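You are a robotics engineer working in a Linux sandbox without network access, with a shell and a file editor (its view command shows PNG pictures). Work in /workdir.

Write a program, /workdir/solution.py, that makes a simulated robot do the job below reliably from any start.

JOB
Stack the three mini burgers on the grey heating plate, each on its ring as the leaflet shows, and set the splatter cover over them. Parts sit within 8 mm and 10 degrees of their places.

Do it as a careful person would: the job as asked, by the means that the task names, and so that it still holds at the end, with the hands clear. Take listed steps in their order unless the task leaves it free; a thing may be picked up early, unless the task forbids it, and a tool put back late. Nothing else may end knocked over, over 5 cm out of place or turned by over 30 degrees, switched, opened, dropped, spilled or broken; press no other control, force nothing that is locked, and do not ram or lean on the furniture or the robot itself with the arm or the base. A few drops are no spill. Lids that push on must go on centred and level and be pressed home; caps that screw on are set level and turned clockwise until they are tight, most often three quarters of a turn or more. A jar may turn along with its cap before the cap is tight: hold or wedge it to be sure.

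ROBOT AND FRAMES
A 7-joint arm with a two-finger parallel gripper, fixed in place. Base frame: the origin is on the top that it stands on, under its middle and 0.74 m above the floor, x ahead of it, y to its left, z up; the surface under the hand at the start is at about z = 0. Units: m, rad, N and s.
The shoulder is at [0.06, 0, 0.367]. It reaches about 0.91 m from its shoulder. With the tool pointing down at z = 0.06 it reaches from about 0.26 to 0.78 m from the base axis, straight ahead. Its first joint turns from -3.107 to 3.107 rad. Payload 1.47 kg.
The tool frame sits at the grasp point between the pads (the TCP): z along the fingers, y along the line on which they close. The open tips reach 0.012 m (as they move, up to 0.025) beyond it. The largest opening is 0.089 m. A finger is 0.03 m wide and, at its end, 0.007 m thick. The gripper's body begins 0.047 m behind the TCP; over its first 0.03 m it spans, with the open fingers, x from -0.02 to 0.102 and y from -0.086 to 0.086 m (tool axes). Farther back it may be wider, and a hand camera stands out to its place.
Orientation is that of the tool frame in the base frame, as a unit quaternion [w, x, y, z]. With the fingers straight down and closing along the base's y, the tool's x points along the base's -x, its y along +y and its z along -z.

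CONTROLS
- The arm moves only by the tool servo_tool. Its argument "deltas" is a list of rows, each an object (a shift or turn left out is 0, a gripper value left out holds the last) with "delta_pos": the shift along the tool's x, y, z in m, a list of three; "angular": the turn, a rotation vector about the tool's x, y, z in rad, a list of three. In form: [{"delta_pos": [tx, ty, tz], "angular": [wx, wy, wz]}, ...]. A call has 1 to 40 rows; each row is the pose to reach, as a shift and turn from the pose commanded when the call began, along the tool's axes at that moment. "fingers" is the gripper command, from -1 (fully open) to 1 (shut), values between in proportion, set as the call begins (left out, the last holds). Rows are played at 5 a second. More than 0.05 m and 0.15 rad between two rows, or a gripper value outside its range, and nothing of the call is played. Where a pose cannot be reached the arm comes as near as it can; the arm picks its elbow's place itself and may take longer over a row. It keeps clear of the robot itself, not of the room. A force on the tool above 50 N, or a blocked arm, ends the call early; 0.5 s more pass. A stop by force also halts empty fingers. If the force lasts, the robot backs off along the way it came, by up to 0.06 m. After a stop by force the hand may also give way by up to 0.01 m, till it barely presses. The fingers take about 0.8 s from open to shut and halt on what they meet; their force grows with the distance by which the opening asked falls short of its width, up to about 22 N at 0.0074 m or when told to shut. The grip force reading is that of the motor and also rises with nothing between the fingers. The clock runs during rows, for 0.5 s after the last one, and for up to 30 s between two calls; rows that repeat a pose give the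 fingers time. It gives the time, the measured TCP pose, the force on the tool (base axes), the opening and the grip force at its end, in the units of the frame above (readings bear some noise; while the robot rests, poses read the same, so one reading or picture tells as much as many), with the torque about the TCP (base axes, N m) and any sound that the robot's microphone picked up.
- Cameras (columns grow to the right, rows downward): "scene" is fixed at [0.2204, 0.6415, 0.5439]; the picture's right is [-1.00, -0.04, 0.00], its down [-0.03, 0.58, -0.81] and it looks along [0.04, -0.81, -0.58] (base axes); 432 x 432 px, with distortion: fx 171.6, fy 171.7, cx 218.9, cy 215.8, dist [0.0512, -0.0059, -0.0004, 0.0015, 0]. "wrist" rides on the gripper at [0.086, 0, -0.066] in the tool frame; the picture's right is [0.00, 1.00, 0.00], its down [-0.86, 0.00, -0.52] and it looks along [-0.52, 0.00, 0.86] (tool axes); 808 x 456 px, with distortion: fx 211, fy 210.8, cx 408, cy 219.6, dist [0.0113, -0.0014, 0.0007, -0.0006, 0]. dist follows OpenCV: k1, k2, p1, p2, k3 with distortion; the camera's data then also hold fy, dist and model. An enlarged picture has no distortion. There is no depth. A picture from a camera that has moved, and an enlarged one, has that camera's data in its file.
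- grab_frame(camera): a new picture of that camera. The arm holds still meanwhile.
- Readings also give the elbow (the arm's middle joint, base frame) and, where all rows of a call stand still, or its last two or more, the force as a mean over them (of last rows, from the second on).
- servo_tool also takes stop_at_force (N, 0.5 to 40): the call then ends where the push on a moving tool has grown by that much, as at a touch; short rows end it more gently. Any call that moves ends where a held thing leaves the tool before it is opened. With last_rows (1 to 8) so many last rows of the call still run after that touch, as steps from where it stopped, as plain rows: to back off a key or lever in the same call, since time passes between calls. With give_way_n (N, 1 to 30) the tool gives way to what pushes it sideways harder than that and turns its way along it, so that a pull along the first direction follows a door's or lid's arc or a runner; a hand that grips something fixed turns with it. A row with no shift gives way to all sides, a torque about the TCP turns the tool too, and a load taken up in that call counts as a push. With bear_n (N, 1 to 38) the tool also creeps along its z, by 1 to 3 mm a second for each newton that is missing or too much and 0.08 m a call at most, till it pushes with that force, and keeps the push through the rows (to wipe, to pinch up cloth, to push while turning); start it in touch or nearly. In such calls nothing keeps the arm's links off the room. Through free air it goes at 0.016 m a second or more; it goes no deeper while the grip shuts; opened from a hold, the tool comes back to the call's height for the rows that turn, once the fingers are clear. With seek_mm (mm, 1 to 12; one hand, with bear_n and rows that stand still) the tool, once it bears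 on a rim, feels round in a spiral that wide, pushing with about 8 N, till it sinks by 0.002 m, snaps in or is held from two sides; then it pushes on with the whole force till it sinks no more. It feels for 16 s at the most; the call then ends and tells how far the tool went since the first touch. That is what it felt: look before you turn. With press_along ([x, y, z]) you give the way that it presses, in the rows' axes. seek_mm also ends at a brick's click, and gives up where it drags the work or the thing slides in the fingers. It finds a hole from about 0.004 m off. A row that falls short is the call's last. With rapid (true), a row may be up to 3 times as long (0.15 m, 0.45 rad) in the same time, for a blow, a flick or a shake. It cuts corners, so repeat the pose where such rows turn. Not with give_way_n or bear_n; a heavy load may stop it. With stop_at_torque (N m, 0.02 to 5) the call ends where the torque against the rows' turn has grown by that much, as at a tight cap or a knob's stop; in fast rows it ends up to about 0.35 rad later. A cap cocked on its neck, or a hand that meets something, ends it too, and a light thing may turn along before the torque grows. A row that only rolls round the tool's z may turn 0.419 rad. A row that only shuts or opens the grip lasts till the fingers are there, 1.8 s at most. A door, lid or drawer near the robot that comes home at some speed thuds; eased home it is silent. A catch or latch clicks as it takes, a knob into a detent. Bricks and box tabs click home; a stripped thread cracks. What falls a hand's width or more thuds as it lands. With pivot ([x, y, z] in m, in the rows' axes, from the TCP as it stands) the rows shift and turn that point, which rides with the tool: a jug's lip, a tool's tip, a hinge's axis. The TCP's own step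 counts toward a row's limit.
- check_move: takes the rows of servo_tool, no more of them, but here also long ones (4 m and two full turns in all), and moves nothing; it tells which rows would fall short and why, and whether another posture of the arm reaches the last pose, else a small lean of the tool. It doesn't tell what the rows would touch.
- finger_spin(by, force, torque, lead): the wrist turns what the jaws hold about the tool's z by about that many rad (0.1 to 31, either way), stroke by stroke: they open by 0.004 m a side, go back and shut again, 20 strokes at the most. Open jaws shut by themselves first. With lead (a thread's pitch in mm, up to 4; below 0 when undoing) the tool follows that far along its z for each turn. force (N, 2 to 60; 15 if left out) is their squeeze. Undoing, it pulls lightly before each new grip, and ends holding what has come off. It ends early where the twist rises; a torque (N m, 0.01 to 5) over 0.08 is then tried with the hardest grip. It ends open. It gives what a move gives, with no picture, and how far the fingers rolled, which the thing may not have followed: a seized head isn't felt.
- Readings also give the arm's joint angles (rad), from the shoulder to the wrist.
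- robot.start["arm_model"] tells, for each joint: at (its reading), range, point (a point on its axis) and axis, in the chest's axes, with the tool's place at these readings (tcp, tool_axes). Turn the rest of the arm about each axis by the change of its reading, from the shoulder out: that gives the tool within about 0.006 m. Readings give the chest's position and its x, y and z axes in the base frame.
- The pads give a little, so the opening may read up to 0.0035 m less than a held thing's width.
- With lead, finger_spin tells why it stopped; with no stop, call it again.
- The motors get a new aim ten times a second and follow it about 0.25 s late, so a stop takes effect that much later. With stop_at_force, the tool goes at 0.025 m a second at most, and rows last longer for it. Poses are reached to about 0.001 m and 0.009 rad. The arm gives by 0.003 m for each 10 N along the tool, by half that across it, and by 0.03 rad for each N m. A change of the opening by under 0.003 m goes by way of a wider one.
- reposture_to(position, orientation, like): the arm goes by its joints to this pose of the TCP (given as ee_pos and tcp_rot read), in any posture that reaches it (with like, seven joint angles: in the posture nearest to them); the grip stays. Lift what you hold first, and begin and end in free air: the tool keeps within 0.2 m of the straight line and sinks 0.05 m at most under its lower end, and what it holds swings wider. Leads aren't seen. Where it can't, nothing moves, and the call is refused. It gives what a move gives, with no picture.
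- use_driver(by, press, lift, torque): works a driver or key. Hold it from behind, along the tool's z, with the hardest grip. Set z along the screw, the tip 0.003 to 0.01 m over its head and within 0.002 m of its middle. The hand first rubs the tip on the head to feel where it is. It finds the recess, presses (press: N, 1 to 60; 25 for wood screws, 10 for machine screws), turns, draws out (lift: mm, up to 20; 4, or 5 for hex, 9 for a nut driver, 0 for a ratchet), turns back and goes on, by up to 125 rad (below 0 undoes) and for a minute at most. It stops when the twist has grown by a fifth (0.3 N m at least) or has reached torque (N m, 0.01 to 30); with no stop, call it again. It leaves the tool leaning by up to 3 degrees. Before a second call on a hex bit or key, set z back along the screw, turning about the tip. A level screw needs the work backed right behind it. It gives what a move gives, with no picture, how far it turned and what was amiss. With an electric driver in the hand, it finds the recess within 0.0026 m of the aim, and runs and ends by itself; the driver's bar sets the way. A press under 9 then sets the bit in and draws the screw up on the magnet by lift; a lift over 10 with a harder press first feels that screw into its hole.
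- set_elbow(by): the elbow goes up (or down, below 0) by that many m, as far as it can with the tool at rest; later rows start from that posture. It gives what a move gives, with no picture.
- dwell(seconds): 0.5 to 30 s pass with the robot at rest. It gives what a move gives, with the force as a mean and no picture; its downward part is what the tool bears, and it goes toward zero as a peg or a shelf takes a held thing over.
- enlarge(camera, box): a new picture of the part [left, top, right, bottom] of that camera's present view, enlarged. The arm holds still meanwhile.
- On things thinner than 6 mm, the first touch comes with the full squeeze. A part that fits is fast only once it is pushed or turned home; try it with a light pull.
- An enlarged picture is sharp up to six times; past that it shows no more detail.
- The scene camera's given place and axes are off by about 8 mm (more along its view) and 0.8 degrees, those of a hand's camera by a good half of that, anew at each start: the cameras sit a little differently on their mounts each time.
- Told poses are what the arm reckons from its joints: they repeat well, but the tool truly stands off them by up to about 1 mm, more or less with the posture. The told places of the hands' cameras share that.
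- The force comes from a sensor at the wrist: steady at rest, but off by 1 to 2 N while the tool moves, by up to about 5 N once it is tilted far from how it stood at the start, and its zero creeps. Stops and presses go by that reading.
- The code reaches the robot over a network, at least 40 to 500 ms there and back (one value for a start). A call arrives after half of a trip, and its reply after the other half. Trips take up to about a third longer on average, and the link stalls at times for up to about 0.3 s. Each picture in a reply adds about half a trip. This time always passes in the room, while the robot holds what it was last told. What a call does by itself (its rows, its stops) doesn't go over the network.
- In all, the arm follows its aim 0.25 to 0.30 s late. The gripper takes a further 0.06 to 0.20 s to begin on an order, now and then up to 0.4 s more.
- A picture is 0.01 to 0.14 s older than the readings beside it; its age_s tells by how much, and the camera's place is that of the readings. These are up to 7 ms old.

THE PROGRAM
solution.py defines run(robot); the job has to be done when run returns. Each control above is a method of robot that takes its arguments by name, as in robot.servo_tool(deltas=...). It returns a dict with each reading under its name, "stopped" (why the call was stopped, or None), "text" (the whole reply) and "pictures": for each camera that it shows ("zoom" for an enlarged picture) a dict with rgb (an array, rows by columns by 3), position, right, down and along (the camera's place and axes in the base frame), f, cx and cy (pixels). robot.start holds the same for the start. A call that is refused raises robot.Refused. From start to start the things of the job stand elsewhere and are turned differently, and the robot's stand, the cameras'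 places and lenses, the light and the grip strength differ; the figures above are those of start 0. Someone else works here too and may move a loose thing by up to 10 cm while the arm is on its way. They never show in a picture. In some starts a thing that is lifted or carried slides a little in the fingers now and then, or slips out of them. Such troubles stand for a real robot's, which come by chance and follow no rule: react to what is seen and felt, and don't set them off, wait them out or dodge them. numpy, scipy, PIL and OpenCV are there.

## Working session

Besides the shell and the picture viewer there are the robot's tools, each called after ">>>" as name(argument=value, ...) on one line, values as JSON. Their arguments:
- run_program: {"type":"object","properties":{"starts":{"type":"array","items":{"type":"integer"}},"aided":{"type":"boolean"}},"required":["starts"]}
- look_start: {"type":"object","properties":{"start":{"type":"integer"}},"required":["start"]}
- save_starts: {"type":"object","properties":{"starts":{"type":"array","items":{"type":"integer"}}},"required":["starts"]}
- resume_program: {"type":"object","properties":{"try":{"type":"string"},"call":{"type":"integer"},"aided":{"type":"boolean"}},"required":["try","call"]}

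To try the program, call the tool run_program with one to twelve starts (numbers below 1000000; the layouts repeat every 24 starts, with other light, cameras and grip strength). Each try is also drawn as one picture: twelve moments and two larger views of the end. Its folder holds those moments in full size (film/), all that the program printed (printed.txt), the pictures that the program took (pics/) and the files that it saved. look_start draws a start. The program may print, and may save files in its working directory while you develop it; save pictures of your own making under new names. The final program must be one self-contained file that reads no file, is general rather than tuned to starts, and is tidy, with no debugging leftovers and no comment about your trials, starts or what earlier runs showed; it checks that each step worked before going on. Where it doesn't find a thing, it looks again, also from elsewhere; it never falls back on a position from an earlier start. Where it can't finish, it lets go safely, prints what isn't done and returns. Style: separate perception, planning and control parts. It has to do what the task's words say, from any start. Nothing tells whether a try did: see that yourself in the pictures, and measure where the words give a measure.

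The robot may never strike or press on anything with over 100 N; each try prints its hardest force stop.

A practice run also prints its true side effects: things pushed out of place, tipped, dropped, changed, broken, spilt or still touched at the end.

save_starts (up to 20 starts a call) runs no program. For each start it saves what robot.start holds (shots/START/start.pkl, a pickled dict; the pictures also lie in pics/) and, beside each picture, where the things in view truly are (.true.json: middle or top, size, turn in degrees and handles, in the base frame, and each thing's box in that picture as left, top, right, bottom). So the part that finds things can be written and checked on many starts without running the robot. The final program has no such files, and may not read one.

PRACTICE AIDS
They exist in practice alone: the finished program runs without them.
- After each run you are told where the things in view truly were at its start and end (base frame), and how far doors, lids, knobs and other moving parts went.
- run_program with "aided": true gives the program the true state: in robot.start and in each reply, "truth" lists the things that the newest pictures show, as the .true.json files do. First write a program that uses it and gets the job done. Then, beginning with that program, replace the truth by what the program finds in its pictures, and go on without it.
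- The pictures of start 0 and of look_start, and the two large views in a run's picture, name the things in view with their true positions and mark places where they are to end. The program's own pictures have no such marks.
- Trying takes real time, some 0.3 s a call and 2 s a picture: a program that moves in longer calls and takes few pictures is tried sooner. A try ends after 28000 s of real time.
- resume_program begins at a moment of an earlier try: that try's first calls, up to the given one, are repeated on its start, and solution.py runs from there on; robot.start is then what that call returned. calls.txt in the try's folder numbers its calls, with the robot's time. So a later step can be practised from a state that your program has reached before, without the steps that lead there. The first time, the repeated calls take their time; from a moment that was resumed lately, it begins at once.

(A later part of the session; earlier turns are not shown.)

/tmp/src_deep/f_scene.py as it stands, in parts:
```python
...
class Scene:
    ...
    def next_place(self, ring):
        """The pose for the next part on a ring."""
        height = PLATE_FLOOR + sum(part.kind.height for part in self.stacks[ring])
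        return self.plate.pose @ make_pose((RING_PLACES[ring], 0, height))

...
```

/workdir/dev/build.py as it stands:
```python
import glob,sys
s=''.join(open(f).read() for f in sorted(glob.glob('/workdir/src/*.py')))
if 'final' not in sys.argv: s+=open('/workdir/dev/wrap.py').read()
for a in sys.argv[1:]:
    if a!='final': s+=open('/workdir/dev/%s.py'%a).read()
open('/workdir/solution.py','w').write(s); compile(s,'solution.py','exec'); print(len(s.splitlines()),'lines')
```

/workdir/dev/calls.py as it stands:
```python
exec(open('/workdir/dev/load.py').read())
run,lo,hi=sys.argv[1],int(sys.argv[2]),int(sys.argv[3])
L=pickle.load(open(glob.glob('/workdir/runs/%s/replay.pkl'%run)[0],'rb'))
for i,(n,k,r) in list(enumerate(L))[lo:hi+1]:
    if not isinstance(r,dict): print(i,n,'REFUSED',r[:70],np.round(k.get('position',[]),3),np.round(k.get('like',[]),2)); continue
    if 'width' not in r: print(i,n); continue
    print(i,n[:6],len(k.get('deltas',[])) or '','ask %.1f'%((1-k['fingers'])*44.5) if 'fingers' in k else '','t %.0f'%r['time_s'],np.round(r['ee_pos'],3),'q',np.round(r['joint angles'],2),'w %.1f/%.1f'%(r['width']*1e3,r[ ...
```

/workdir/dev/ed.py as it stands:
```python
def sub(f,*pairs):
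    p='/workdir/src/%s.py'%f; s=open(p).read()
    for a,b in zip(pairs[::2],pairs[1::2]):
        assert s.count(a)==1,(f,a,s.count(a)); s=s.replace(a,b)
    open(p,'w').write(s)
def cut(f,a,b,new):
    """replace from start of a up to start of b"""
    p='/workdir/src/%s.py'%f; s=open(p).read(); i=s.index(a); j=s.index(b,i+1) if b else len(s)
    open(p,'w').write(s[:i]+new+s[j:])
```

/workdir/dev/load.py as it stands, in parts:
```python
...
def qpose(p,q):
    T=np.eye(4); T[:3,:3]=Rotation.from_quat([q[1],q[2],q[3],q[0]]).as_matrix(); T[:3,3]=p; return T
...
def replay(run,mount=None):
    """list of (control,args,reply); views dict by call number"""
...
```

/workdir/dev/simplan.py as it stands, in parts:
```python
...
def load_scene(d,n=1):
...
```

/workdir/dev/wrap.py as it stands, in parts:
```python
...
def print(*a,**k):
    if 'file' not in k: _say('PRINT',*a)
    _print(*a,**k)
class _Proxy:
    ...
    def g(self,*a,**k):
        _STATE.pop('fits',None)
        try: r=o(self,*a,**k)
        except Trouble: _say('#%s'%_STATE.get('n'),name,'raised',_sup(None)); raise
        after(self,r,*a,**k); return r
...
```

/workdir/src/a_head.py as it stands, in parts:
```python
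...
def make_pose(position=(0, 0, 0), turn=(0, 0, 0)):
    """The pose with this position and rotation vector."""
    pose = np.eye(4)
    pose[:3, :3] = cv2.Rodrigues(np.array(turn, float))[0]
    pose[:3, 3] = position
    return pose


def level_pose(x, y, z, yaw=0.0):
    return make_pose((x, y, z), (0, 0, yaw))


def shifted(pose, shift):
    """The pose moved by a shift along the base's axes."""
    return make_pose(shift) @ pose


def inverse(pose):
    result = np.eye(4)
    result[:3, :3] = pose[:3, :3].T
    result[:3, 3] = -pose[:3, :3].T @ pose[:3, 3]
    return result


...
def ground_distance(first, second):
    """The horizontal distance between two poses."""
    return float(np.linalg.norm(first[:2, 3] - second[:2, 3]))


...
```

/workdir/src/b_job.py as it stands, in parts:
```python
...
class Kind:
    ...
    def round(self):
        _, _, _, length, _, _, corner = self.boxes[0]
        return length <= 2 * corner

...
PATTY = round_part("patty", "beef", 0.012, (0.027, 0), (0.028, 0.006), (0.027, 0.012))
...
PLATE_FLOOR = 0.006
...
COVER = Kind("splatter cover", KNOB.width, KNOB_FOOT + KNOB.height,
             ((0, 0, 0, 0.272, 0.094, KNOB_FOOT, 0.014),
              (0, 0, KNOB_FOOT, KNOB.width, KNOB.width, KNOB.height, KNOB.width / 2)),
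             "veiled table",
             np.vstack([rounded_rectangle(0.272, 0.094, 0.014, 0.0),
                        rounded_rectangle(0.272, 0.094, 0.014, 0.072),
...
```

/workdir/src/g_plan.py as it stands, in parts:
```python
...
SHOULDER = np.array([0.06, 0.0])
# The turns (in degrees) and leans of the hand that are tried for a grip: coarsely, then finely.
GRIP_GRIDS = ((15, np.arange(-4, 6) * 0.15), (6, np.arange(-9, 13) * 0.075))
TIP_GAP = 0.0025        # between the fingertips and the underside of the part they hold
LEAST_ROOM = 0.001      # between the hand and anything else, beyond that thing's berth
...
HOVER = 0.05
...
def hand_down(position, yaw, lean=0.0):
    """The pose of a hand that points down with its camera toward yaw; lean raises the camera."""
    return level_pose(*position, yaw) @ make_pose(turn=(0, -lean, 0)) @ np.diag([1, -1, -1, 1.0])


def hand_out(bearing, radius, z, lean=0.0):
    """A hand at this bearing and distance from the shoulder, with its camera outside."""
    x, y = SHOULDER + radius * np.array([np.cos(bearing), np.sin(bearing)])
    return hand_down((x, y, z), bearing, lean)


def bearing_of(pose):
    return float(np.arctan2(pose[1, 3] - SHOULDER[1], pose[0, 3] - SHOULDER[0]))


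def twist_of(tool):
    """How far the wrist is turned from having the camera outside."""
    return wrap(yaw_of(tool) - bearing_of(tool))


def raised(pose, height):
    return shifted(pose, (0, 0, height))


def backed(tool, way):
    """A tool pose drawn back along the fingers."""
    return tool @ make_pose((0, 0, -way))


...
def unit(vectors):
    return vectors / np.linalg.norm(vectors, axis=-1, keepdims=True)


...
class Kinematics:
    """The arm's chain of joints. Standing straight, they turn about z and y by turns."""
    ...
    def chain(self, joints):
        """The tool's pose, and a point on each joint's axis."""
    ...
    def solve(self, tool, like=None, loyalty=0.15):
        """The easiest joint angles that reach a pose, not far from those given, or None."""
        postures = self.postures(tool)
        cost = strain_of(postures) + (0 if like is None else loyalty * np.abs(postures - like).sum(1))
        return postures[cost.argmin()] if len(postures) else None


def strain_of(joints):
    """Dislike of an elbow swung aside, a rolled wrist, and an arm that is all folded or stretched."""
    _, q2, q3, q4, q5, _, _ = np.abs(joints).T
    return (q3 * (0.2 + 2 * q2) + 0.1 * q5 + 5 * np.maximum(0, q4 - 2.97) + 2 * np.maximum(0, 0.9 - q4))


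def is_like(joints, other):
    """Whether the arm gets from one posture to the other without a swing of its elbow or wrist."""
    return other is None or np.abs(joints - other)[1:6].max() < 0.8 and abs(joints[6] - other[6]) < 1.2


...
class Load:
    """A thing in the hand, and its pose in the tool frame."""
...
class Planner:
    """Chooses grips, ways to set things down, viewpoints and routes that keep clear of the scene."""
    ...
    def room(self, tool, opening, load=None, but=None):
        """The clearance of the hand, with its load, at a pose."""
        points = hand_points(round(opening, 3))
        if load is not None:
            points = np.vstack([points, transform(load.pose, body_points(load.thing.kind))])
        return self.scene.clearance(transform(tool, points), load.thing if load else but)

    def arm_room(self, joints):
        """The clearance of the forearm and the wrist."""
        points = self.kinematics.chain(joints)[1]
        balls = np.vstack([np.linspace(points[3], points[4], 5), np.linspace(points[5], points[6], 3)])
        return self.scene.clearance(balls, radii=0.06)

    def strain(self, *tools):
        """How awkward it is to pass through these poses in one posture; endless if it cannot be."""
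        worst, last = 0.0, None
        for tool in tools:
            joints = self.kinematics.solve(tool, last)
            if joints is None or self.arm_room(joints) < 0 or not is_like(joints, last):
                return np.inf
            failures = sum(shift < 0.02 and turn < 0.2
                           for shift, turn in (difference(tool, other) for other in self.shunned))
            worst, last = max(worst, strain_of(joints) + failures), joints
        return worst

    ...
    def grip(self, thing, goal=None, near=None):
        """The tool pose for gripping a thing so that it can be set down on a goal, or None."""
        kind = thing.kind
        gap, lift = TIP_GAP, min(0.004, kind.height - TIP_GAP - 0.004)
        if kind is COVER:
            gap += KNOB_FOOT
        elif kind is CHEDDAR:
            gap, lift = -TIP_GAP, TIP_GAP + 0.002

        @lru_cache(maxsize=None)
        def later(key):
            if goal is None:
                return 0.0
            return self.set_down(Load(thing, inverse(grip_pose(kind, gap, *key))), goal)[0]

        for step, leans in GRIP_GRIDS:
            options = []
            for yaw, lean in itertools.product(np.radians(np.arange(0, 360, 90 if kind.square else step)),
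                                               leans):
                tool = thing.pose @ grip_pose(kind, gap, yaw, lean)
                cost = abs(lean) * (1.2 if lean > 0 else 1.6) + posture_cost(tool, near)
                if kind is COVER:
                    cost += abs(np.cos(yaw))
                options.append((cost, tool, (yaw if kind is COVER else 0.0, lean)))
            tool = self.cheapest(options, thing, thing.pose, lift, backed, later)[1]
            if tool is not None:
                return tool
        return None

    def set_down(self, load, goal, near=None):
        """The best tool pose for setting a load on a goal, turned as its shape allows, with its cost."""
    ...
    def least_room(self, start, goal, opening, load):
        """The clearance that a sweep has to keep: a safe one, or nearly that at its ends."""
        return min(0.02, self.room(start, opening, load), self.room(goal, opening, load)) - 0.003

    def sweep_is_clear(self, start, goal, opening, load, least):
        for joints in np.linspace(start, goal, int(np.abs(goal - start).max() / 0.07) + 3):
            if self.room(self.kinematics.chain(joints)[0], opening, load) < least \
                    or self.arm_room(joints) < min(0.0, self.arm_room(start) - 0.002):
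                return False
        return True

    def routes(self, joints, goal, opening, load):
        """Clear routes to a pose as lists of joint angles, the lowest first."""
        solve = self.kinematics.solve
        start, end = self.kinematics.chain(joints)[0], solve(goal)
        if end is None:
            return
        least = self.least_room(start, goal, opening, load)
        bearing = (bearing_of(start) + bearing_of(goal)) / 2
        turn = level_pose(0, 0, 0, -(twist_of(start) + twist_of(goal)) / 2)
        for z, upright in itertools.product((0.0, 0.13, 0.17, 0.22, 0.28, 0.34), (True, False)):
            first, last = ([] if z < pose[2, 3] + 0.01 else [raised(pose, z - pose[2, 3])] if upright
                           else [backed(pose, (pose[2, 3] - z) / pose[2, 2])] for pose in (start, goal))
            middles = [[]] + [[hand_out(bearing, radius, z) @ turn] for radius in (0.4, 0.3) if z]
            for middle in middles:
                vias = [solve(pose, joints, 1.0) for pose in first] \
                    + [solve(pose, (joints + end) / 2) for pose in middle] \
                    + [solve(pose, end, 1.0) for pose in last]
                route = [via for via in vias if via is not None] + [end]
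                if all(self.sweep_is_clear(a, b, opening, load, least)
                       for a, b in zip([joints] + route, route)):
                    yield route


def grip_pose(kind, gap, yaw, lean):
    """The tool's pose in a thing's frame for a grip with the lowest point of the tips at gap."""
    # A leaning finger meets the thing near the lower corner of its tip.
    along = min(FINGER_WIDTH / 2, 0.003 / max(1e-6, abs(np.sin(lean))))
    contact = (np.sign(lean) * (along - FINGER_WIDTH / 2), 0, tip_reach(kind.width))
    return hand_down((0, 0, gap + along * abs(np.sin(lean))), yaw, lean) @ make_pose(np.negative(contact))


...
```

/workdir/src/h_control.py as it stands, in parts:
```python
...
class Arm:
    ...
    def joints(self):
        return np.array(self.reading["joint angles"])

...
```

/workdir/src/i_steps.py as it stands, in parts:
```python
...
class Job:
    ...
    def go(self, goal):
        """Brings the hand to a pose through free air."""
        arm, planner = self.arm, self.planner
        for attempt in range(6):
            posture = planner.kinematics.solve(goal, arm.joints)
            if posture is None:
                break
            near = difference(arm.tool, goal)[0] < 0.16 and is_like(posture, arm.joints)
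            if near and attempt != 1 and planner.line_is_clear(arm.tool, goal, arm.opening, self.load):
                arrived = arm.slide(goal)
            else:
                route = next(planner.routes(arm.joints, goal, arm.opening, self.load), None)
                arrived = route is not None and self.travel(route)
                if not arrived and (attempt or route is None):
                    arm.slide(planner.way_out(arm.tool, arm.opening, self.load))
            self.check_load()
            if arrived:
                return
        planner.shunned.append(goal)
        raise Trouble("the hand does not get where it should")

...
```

```bash
cd /workdir && grep -n -A12 "MOVE cheddar.*0.03[0-9]* 0.034" runs/024_start110/dev.txt | cut -c1-200 | head -30; echo; grep -n -B8 -A3 "does not get" runs/024_start120/dev.txt | cut -c1-200; echo;  grep -n -B12 -A8 "no part for" runs/024_start136/dev.txt | cut -c1-200
```

```text
100: 369.4 MOVE cheddar square [ 0.414 -0.37   0.018] -> [0.2656 0.0336 0.034 ]
101- 372.8 #211 find cheddar square 1 True at [ 0.4144 -0.369   0.0199] tilt 0 ERR [ 0.4  1.  -0.1] true tilt 0 yawerr 1.0 sup 0.95 sight 1.00
102- 376.6 #214 find cheddar square 1 True at [ 0.4141 -0.369   0.0197] tilt 0 ERR [ 0.1  1.  -0.3] true tilt 0 yawerr 0.2 sup 1.00 sight 1.00
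103- 376.6 #214 find cheddar square 2 True at [ 0.4142 -0.3688  0.0196] tilt 0 ERR [ 0.2  1.2 -0.4] true tilt 0 yawerr 0.4 sup 0.99 sight 1.00
104- 376.6 grip twist -0.76 lean 0.00 in hand [ 0.   0.  20.1]
105- 384.6 squeeze 0.0463 0.048 5.5
106- 401.2 #228 held [ 3.8  0.5 22.5] w 0.0484 g 5.9 at [0.2684 0.0331 0.0865] tilt 2 ERR [ 2.4 -0.9  3.5] true tilt 2 yawerr -2.8 sup 0.90 sight 0.48
107- 401.2 place False patty [ 0.1 -0.5] turn 0.000 sup 0.94 sight 0.56
108- 405.9 #230 STOP servo_tool stopped in row 9: the force on the tool changed by as much as was asked; the commanded pose now lies on the row's line, as far along as the tool got None [-0.4, 0.3, 2.
109- 405.9 short 0.0013
110- 407.2 let go twist -0.16 [ 0.08  0.34  0.26  2.64  2.66 -0.22 -2.35] [-0.5, -0.1, 0.3]
111- 408.6 #233 find cheddar square 1 True at [0.2642 0.0288 0.0357] tilt 0 ERR [-0.8  0.8 -0.3] true tilt 0 yawerr 0.1 sup 0.98 sight 1.00
112: 408.6 MOVE cheddar square [0.264 0.029 0.034] -> [0.2656 0.0336 0.034 ]
113- 412.5 #235 find cheddar square 1 True at [0.2636 0.0294 0.0356] tilt 0 ERR [-1.4  1.4 -0.4] true tilt 0 yawerr -0.0 sup 0.98 sight 1.00
114- 416.1 #238 find cheddar square 1 True at [0.2637 0.029  0.0356] tilt 0 ERR [-1.3  1.  -0.4] true tilt 0 yawerr -0.2 sup 1.00 sight 1.00
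115- 416.1 #238 find cheddar square 2 True at [0.2637 0.0291 0.0356] tilt 0 ERR [-1.3  1.1 -0.4] true tilt 0 yawerr -0.2 sup 0.98 sight 1.00
116- 416.1 grip twist -0.18 lean -0.30 in hand [ 5.9  0.  26.2]
117- 416.1 adopted cheddar square
118- 418.2 MOVE cheddar square [ 0.414 -0.458  0.018] -> [ 0.2597 -0.1383  0.049 ]
119- 429.7 #244 find cheddar square 1 True at [ 0.4147 -0.4572  0.0198] tilt 0 ERR [ 0.7  0.8 -0.2] true tilt 0 yawerr 0.1 sup 0.94 sight 1.00
120- 433.1 #247 find cheddar square 1 True at [ 0.4143 -0.4569  0.0197] tilt 0 ERR [ 0.3  1.1 -0.3] true tilt 0 yawerr -0.1 sup 1.00 sight 1.00
121- 433.1 #247 find cheddar square 2 True at [ 0.4144 -0.4569  0.0196] tilt 0 ERR [ 0.4  1.1 -0.4] true tilt 0 yawerr -0.1 sup 0.98 sight 1.00
122- 433.1 grip twist -0.66 lean -0.15 in hand [-0.   0.  22.3]
123- 440.9 squeeze 0.0463 0.0484 4.6
124- 444.7 #254 held [ 0.8  0.1 23.3] w 0.0484 g 4.2 at [ 0.2602 -0.1384  0.1032] tilt 6 ERR [1.2 0.6 1.2] true tilt 4 yawerr -3.1 sup 0.94 sight 0.53

1-  39.4 SURVEY 15 plate at [ 0.2721 -0.1996  0.0065] tilt 0 ERR [-0.9  0.4 -0.5] true tilt 0 yawerr -0.1 mount [ 0.005  -0.003   0.0016] [-0.0032 -0.0003  0.0029]
2-  39.4 MOVE bun base [0.2   0.058 0.01 ] -> [ 0.2723 -0.1136  0.006 ]
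3-  58.4 #25 find bun base 1 True at [0.2007 0.0582 0.0177] tilt 0 ERR [-0.3  0.2 -0.3] true tilt 0 sup 1.00 sight 0.98
4-  63.0 #28 find bun base 1 True at [0.2011 0.0584 0.0177] tilt 0 ERR [ 0.1  0.4 -0.3] true tilt 0 sup 1.00 sight 1.00
5-  63.0 #28 find bun base 2 True at [0.2007 0.0583 0.0174] tilt 0 ERR [-0.3  0.3 -0.6] true tilt 0 sup 1.00 sight 0.99
6-  63.0 grip twist -0.13 lean -0.00 in hand [-0.  -0.  24.2]
7-  71.9 squeeze 0.0514 0.0517 0.9
8: 111.0 PRINT Trouble: the hand does not get where it should.
9- 113.7 #41 held [-1.3 -0.3 24.5] w 0.0517 g 1.5 at [0.1999 0.0582 0.0674] tilt 1 ERR [-1.1  0.2 -0.6] true tilt 0 sup 1.00 sight 0.48
10- 119.2 let go twist 0.13 [ 0.11  0.36  0.03  2.8  -2.69 -0.    2.31] [-0.2, -0.2, 0.0]
11- 150.4 SURVEY 15 plate at [ 0.2722 -0.1997  0.0065] tilt 0 ERR [-0.8  0.3 -0.5] true tilt 0 yawerr -0.1 mount [ 0.005  -0.003   0.0016] [-0.0032 -0.0003  0.0029]

134- 574.8 MOVE patty [ 0.531 -0.425 -0.   ] -> [0.2419 0.0605 0.038 ]
135- 588.1 #313 find patty 1 True at [ 0.5332 -0.4255  0.0061] tilt 0 ERR [ 0.2 -0.5  0.1] true tilt 0 sup 1.00 sight 1.00
136- 594.1 #316 find patty 1 True at [ 0.534  -0.4256  0.0061] tilt 0 ERR [ 1.  -0.6  0.1] true tilt 0 sup 0.97 sight 1.00
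137- 594.1 #316 find patty 2 True at [ 0.5335 -0.4255  0.006 ] tilt 0 ERR [ 0.5 -0.5 -0. ] true tilt 0 sup 0.96 sight 1.00
138- 594.1 grip twist -0.05 lean -0.00 in hand [ 0.   0.  24.1]
139- 603.6 squeeze 0.0520 0.0544 5.7
140- 621.0 #330 held [-1.6 -0.1 25. ] w 0.0544 g 5.3 at [0.2409 0.0602 0.0936] tilt 2 ERR [-0.1  0.2 -0.4] true tilt 0 sup 0.97 sight 0.47
141- 621.0 place False cheddar square [-0.3 -0.2] turn 0.003 sup 1.00 sight 0.62
142- 627.1 let go twist -0.12 [ 0.09  0.31  0.42  2.69  2.58 -0.24 -2.31] [-0.4, 0.4, -0.7]
143- 628.6 #335 find patty 1 True at [0.2424 0.0609 0.0438] tilt 0 ERR [-0.6  0.9 -0.2] true tilt 0 sup 0.92 sight 1.00
144- 628.6 adopted patty
145- 628.6 #335 next_move raised sups []
146: 628.6 PRINT Trouble: no part for the next step can be found or gripped.
147- 671.7 SURVEY 4 plate at [0.2423 0.0607 0.0065] tilt 0 ERR [ 0.3 -0.3 -0.5] true tilt 0 yawerr -0.3 mount [-0.0013 -0.0007  0.0091] [-0.0029  0.0049  0.0026]
148- 671.7 MOVE cheddar square [ 0.485 -0.206  0.006] -> [ 0.2373 -0.0252  0.049 ]
149- 684.5 #359 find cheddar square 1 True at [ 0.4862 -0.2052  0.0064] tilt 11 ERR [-0.8  0.8 -0.6] true tilt 9 yawerr 1.0 sup 0.97 sight 1.00
150- 689.2 #362 find cheddar square 1 True at [ 0.4857 -0.2048  0.0062] tilt 9 ERR [-1.3  1.2 -0.8] true tilt 9 yawerr 0.9 sup 1.00 sight 1.00
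151- 689.2 #362 find cheddar square 2 True at [ 0.486  -0.205   0.0063] tilt 10 ERR [-1.   1.  -0.7] true tilt 9 yawerr 0.9 sup 0.99 sight 1.00
152- 689.2 grip twist -0.49 lean 0.15 in hand [-0.5 -0.  26.2]
153- 699.1 squeeze 0.0463 0.0484 5.3
154- 709.2 #373 held [-0.5 -0.1 26.5] w 0.0484 g 5.1 at [ 0.2372 -0.0252  0.1005] tilt 2 ERR [-0.8  0.8 -1.5] true tilt 3 yawerr 0.3 sup 0.94 sight 0.55
```

```bash
cd /workdir && python dev/calls.py 024_start120 32 43 | cut -c1-200; cat > /tmp/dbg.py <<'E'
exec(open('/workdir/dev/simplan.py').read())
class R: start=pickle.load(open('/workdir/shots/0/start.pkl','rb'))
K=Kinematics(R.start)
d='/workdir/runs/024_start113'; L=pickle.load(open(d+'/replay.pkl','rb')); sc=load_scene(d,2); P=Planner(K,sc)
st=L[355][2]; print(L[355][0],st['ee_pos'])
st=[L[i][2] for i in range(350,357) if L[i][0]=='dwell'][-1]; T=qpose(st['ee_pos'],st['tcp_rot']); h=inverse(T)@sc.cover.pose; h[:2,3]=0
load=Load(sc.cover,h); goal=raised(sc.plate.pose,PLATE_FLOOR)
print(P.set_down(load,goal)[0])
for yaw in (0,np.pi):
    t=goal@level_pose(0,0,0,yaw)@inverse(h); a=K.solve(raised(t,HOVER)); b=K.solve(t,a)
    print(twist_of(t),a,b,P.arm_room(a),P.arm_room(b),P.strain(raised(t,HOVER),t),[round(P.room(raised(t,w),.04,load if w>.02 else None,sc.cover),4) for w in (0,.005,.03,.05,.09)])
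d='/workdir/runs/024_start120'; L=pickle.load(open(d+'/replay.pkl','rb')); sc=load_scene(d,1); P=Planner(K,sc)
st=L[34][2]; q=np.array(st['joint angles']); T=qpose(st['ee_pos'],st['tcp_rot'])
th=min(sc.loose,key=lambda t:ground_distance(t.pose,T)); load=Load(th,make_pose((0,0,.0322))@np.diag([1,-1,-1,1.]))
tool=P.set_down(load,sc.next_place(0))[1]; g=raised(tool,HOVER); print(q,K.solve(g),K.solve(g,q),P.room(g,.052,load),P.room(T,.052,load),P.arm_room(K.solve(g)),P.arm_room(q))
print(next(P.routes(q,g,.052,load),None))
E
python /tmp/dbg.py
```

```text
32 dwell   t 72 [0.202 0.058 0.034] q [ 0.03  0.34  0.09  2.84 -2.61  0.05  2.46] w 51.7/0.9  
33 servo_ 3  t 73 [0.2   0.059 0.084] q [ 1.    0.13 -0.82  2.88 -2.65 -0.2   2.57] w 51.9/2.0  
34 servo_ 4  t 81 [0.256 0.081 0.143] q [ 1.67  0.11 -1.35  2.64 -2.93 -0.49  3.01] w 51.7/0.8  
35 servo_ 4  t 89 [0.311 0.105 0.203] q [ 1.76  0.28 -1.53  2.41 -2.74 -0.76  2.81] w 51.7/1.0  
36 servo_ 4  t 97 [0.366 0.128 0.264] q [ 1.6   0.54 -1.55  2.14 -2.52 -1.07  2.61] w 51.7/1.2  
37 servo_ 4  t 102 [0.422 0.15  0.323] q [ 1.37  0.64 -1.44  1.79 -2.48 -1.31  2.65] w 51.7/0.7  
38 servo_ 2  t 107 [0.43  0.153 0.351] q [ 1.34  0.65 -1.45  1.7  -2.49 -1.4   2.67] w 51.7/1.3  
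39 servo_ 1  t 111 [0.429 0.153 0.35 ] q [ 1.34  0.65 -1.45  1.7  -2.49 -1.4   2.67] w 51.7/1.6  
40 repost   t 114 [0.201 0.058 0.084] q [ 0.63  0.12 -0.35  2.84 -2.91 -0.2   2.68] w 51.7/1.5  
41 grab_frame
42 servo_ 2  t 116 [0.202 0.058 0.051] q [ 0.24  0.28 -0.06  2.81 -2.74 -0.08  2.4 ] w 51.7/1.1  
43 servo_ 8  t 118 [0.203 0.059 0.035] q [ 0.11  0.36  0.03  2.8  -2.69 -0.    2.31] w 51.7/1.3  
servo_tool [0.4576, -0.1939, 0.1582]
inf
-2.308152692087222 [-0.7658 -0.2067  0.0523  2.8022  0.0063  0.5419  2.3082] [-1.6243 -0.0128  0.9119  2.8166  0.0081  0.329   2.3082] 0.05985976262354897 0.058061994498038325 inf [0.018, 0.023, 0.0162, 0.0158, 0.0248]
0.8385106228920867 [-0.6764 -0.1991 -0.0558  2.7925 -0.0069  0.552  -0.8385] [ 0.5657 -0.0107 -1.299   2.8071 -0.0087  0.3414 -0.8385] 0.06244378325652296 0.0595360384242519 inf [0.0179, 0.0229, 0.0162, 0.0158, 0.0248]
[ 1.672  0.106 -1.354  2.641 -2.929 -0.487  3.009] [-0.4878 -0.0503 -0.004   3.0441 -0.0006  0.1476  0.0343] [-0.341   0.2855 -0.2025  2.5331 -2.9671 -0.3331  2.9664] 0.047652570111814875 0.07175656386242749 0.005017701404658237 0.08348461107670921
None
```

```bash
cd /workdir && python - <<'E'
import sys; sys.path.insert(0,'dev')
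from ed import *
sub('g_plan','''# The turns (in degrees) and leans of the hand that are tried for a grip: coarsely, then finely.
GRIP_GRIDS = ((15, np.arange(-4, 6) * 0.15), (6, np.arange(-9, 13) * 0.075))
''','''# The grips that are tried, as steps of turn (in degrees), leans, and how far the fingers may stay
# short of the thing's middle: coarsely, then finely, then at the edge of what can be reached.
GRIP_GRIDS = ((15, np.arange(-4, 6) * 0.15, 0.0), (6, np.arange(-9, 13) * 0.075, 0.0),
              (10, np.arange(-6, 10) * 0.1, 0.009))
''','''    return other is None or np.abs(joints - other)[1:6].max() < 0.8 and abs(joints[6] - other[6]) < 1.2
''','''    first, second = (np.array([q2 * np.cos(q3), q2 * np.sin(q3), q4, q5, q6, q7 / 1.5])
                     for _, q2, q3, q4, q5, q6, q7 in (joints, other))
    return np.abs(first - second).max() < 0.8
''','''            if joints is None or self.arm_room(joints) < 0 or not is_like(joints, last):
''','''            if joints is None or self.arm_room(joints) < 0 \\
                    or last is not None and not is_like(joints, last):
''','''        for step, leans in GRIP_GRIDS:
''','''        for step, leans, short in GRIP_GRIDS:
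''','''                tool = thing.pose @ grip_pose(kind, gap, yaw, lean)
''','''                tool = thing.pose @ grip_pose(kind, gap, yaw, lean, short)
''','''(yaw if kind is COVER else 0.0, lean)))''','''(yaw if kind is COVER else 0.0, lean, short)))''',
'''def grip_pose(kind, gap, yaw, lean):''','''def grip_pose(kind, gap, yaw, lean, short):''',
'''    return hand_down((0, 0, gap + along * abs(np.sin(lean))), yaw, lean) @ make_pose(np.negative(contact))
''','''    spot = (-np.sign(lean) * short, 0, gap + along * abs(np.sin(lean)))
    return level_pose(0, 0, 0, yaw) @ hand_down(spot, 0.0, lean) @ make_pose(np.negative(contact))
''','''def strain_of(joints):''','''    def choices(self, tool, like):
        """The easy postures for a pose that differ in the roll of the wrist, the easiest first."""
        postures, chosen = self.postures(tool), []
        cost = strain_of(postures) + 0.03 * np.abs(postures - like).sum(1)
        for index in cost.argsort():
            if cost[index] < cost.min() + 1 and all(abs(postures[index, 4] - q[4]) > 2 for q in chosen):
                chosen.append(postures[index])
        return chosen


def strain_of(joints):''','''if len(postures) else None


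    def choices''','''if len(postures) else None

    def choices''')
cut('g_plan','    def routes(self','def grip_pose','''    def route(self, joints, goal, opening, load):
        """The lowest clear route to a pose as a list of joint angles, or None."""
        solve, start = self.kinematics.solve, self.kinematics.chain(joints)[0]
        least = self.least_room(start, goal, opening, load)
        bearing = (bearing_of(start) + bearing_of(goal)) / 2
        turn = level_pose(0, 0, 0, -(twist_of(start) + twist_of(goal)) / 2)
        for end, z, upright in itertools.product(self.kinematics.choices(goal, joints),
                                                 (0.0, 0.13, 0.17, 0.22, 0.28, 0.34), (True, False)):
            first, last = (None if z < pose[2, 3] + 0.01 else
                           solve(raised(pose, z - pose[2, 3]) if upright
                                 else backed(pose, (pose[2, 3] - z) / pose[2, 2]), like, 1.0)
                           for pose, like in ((start, joints), (goal, end)))
            for radius in (None, 0.4, 0.3) if z else (None,):
                middle = radius and solve(hand_out(bearing, radius, z) @ turn, (joints + end) / 2)
                route = [via for via in (first, middle, last, end) if via is not None]
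                if all(self.sweep_is_clear(a, b, opening, load, least)
                       for a, b in zip([joints] + route, route)):
                    return route
        return None


''')
sub('i_steps','route = next(planner.routes(arm.joints, goal, arm.opening, self.load), None)','route = planner.route(arm.joints, goal, arm.opening, self.load)')
E
sed -i 's/print(next(P.routes(q,g,.052,load),None))/print(P.route(q,g,.052,load))/' /tmp/dbg.py; cat >> /tmp/dbg.py <<'E'
d='/workdir/runs/024_start121'; sc=load_scene(d,3); P=Planner(K,sc)
th=[t for t in sc.loose if t.kind is PATTY][0]; p0=th.pose.copy(); u=np.r_[unit(p0[:2,3]-SHOULDER),0]
for e in (0,.004,.008,.012,.016):
    th.pose=shifted(p0,u*e); t0=time.time(); g=P.grip(th,raised(sc.plate.pose,.04)); print('r %.3f'%np.linalg.norm(th.pose[:2,3]-SHOULDER),None if g is None else (np.arcsin(g[2,0]).round(2),K.solve(g).round(2)),'%.0fs'%(time.time()-t0))
E
python /tmp/dbg.py
```

```text
servo_tool [0.4576, -0.1939, 0.1582]
0.3423411933071189
-2.308152692087222 [-0.7658 -0.2067  0.0523  2.8022  0.0063  0.5419  2.3082] [-1.6243 -0.0128  0.9119  2.8166  0.0081  0.329   2.3082] 0.05985976262354897 0.058061994498038325 0.2064748296242564 [0.018, 0.023, 0.0162, 0.0158, 0.0248]
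0.8385106228920867 [-0.6764 -0.1991 -0.0558  2.7925 -0.0069  0.552  -0.8385] [ 0.5657 -0.0107 -1.299   2.8071 -0.0087  0.3414 -0.8385] 0.06244378325652296 0.0595360384242519 0.28847474292433095 [0.0179, 0.0229, 0.0162, 0.0158, 0.0248]
[ 1.672  0.106 -1.354  2.641 -2.929 -0.487  3.009] [-0.4878 -0.0503 -0.004   3.0441 -0.0006  0.1476  0.0343] [-0.341   0.2855 -0.2025  2.5331 -2.9671 -0.3331  2.9664] 0.047652570111814875 0.07175656386242749 0.005017701404658237 0.08348461107670921
[array([-0.341 ,  0.2855, -0.2025,  2.5331, -2.9671, -0.3331,  2.9664])]
r 0.846 (np.float64(0.9), array([-0.81,  1.69, -0.01,  0.46,  1.01,  0.18, -1.11])) 13s
r 0.850 (np.float64(0.8), array([-0.83,  1.61,  0.01,  0.6 ,  0.58,  0.15, -0.67])) 20s
r 0.854 (np.float64(0.8), array([-0.84,  1.68,  0.03,  0.49,  0.46,  0.2 , -0.57])) 20s
r 0.858 None 20s
r 0.862 None 19s
```

```bash
cd /workdir && python dev/build.py && python dev/simplan.py 024_start137 024_start120 2>&1 | cut -c1-170
```

```text
2000 lines
024_start137 moves 16 covered True cpu 27
024_start120 moves 16 covered True cpu 40
```

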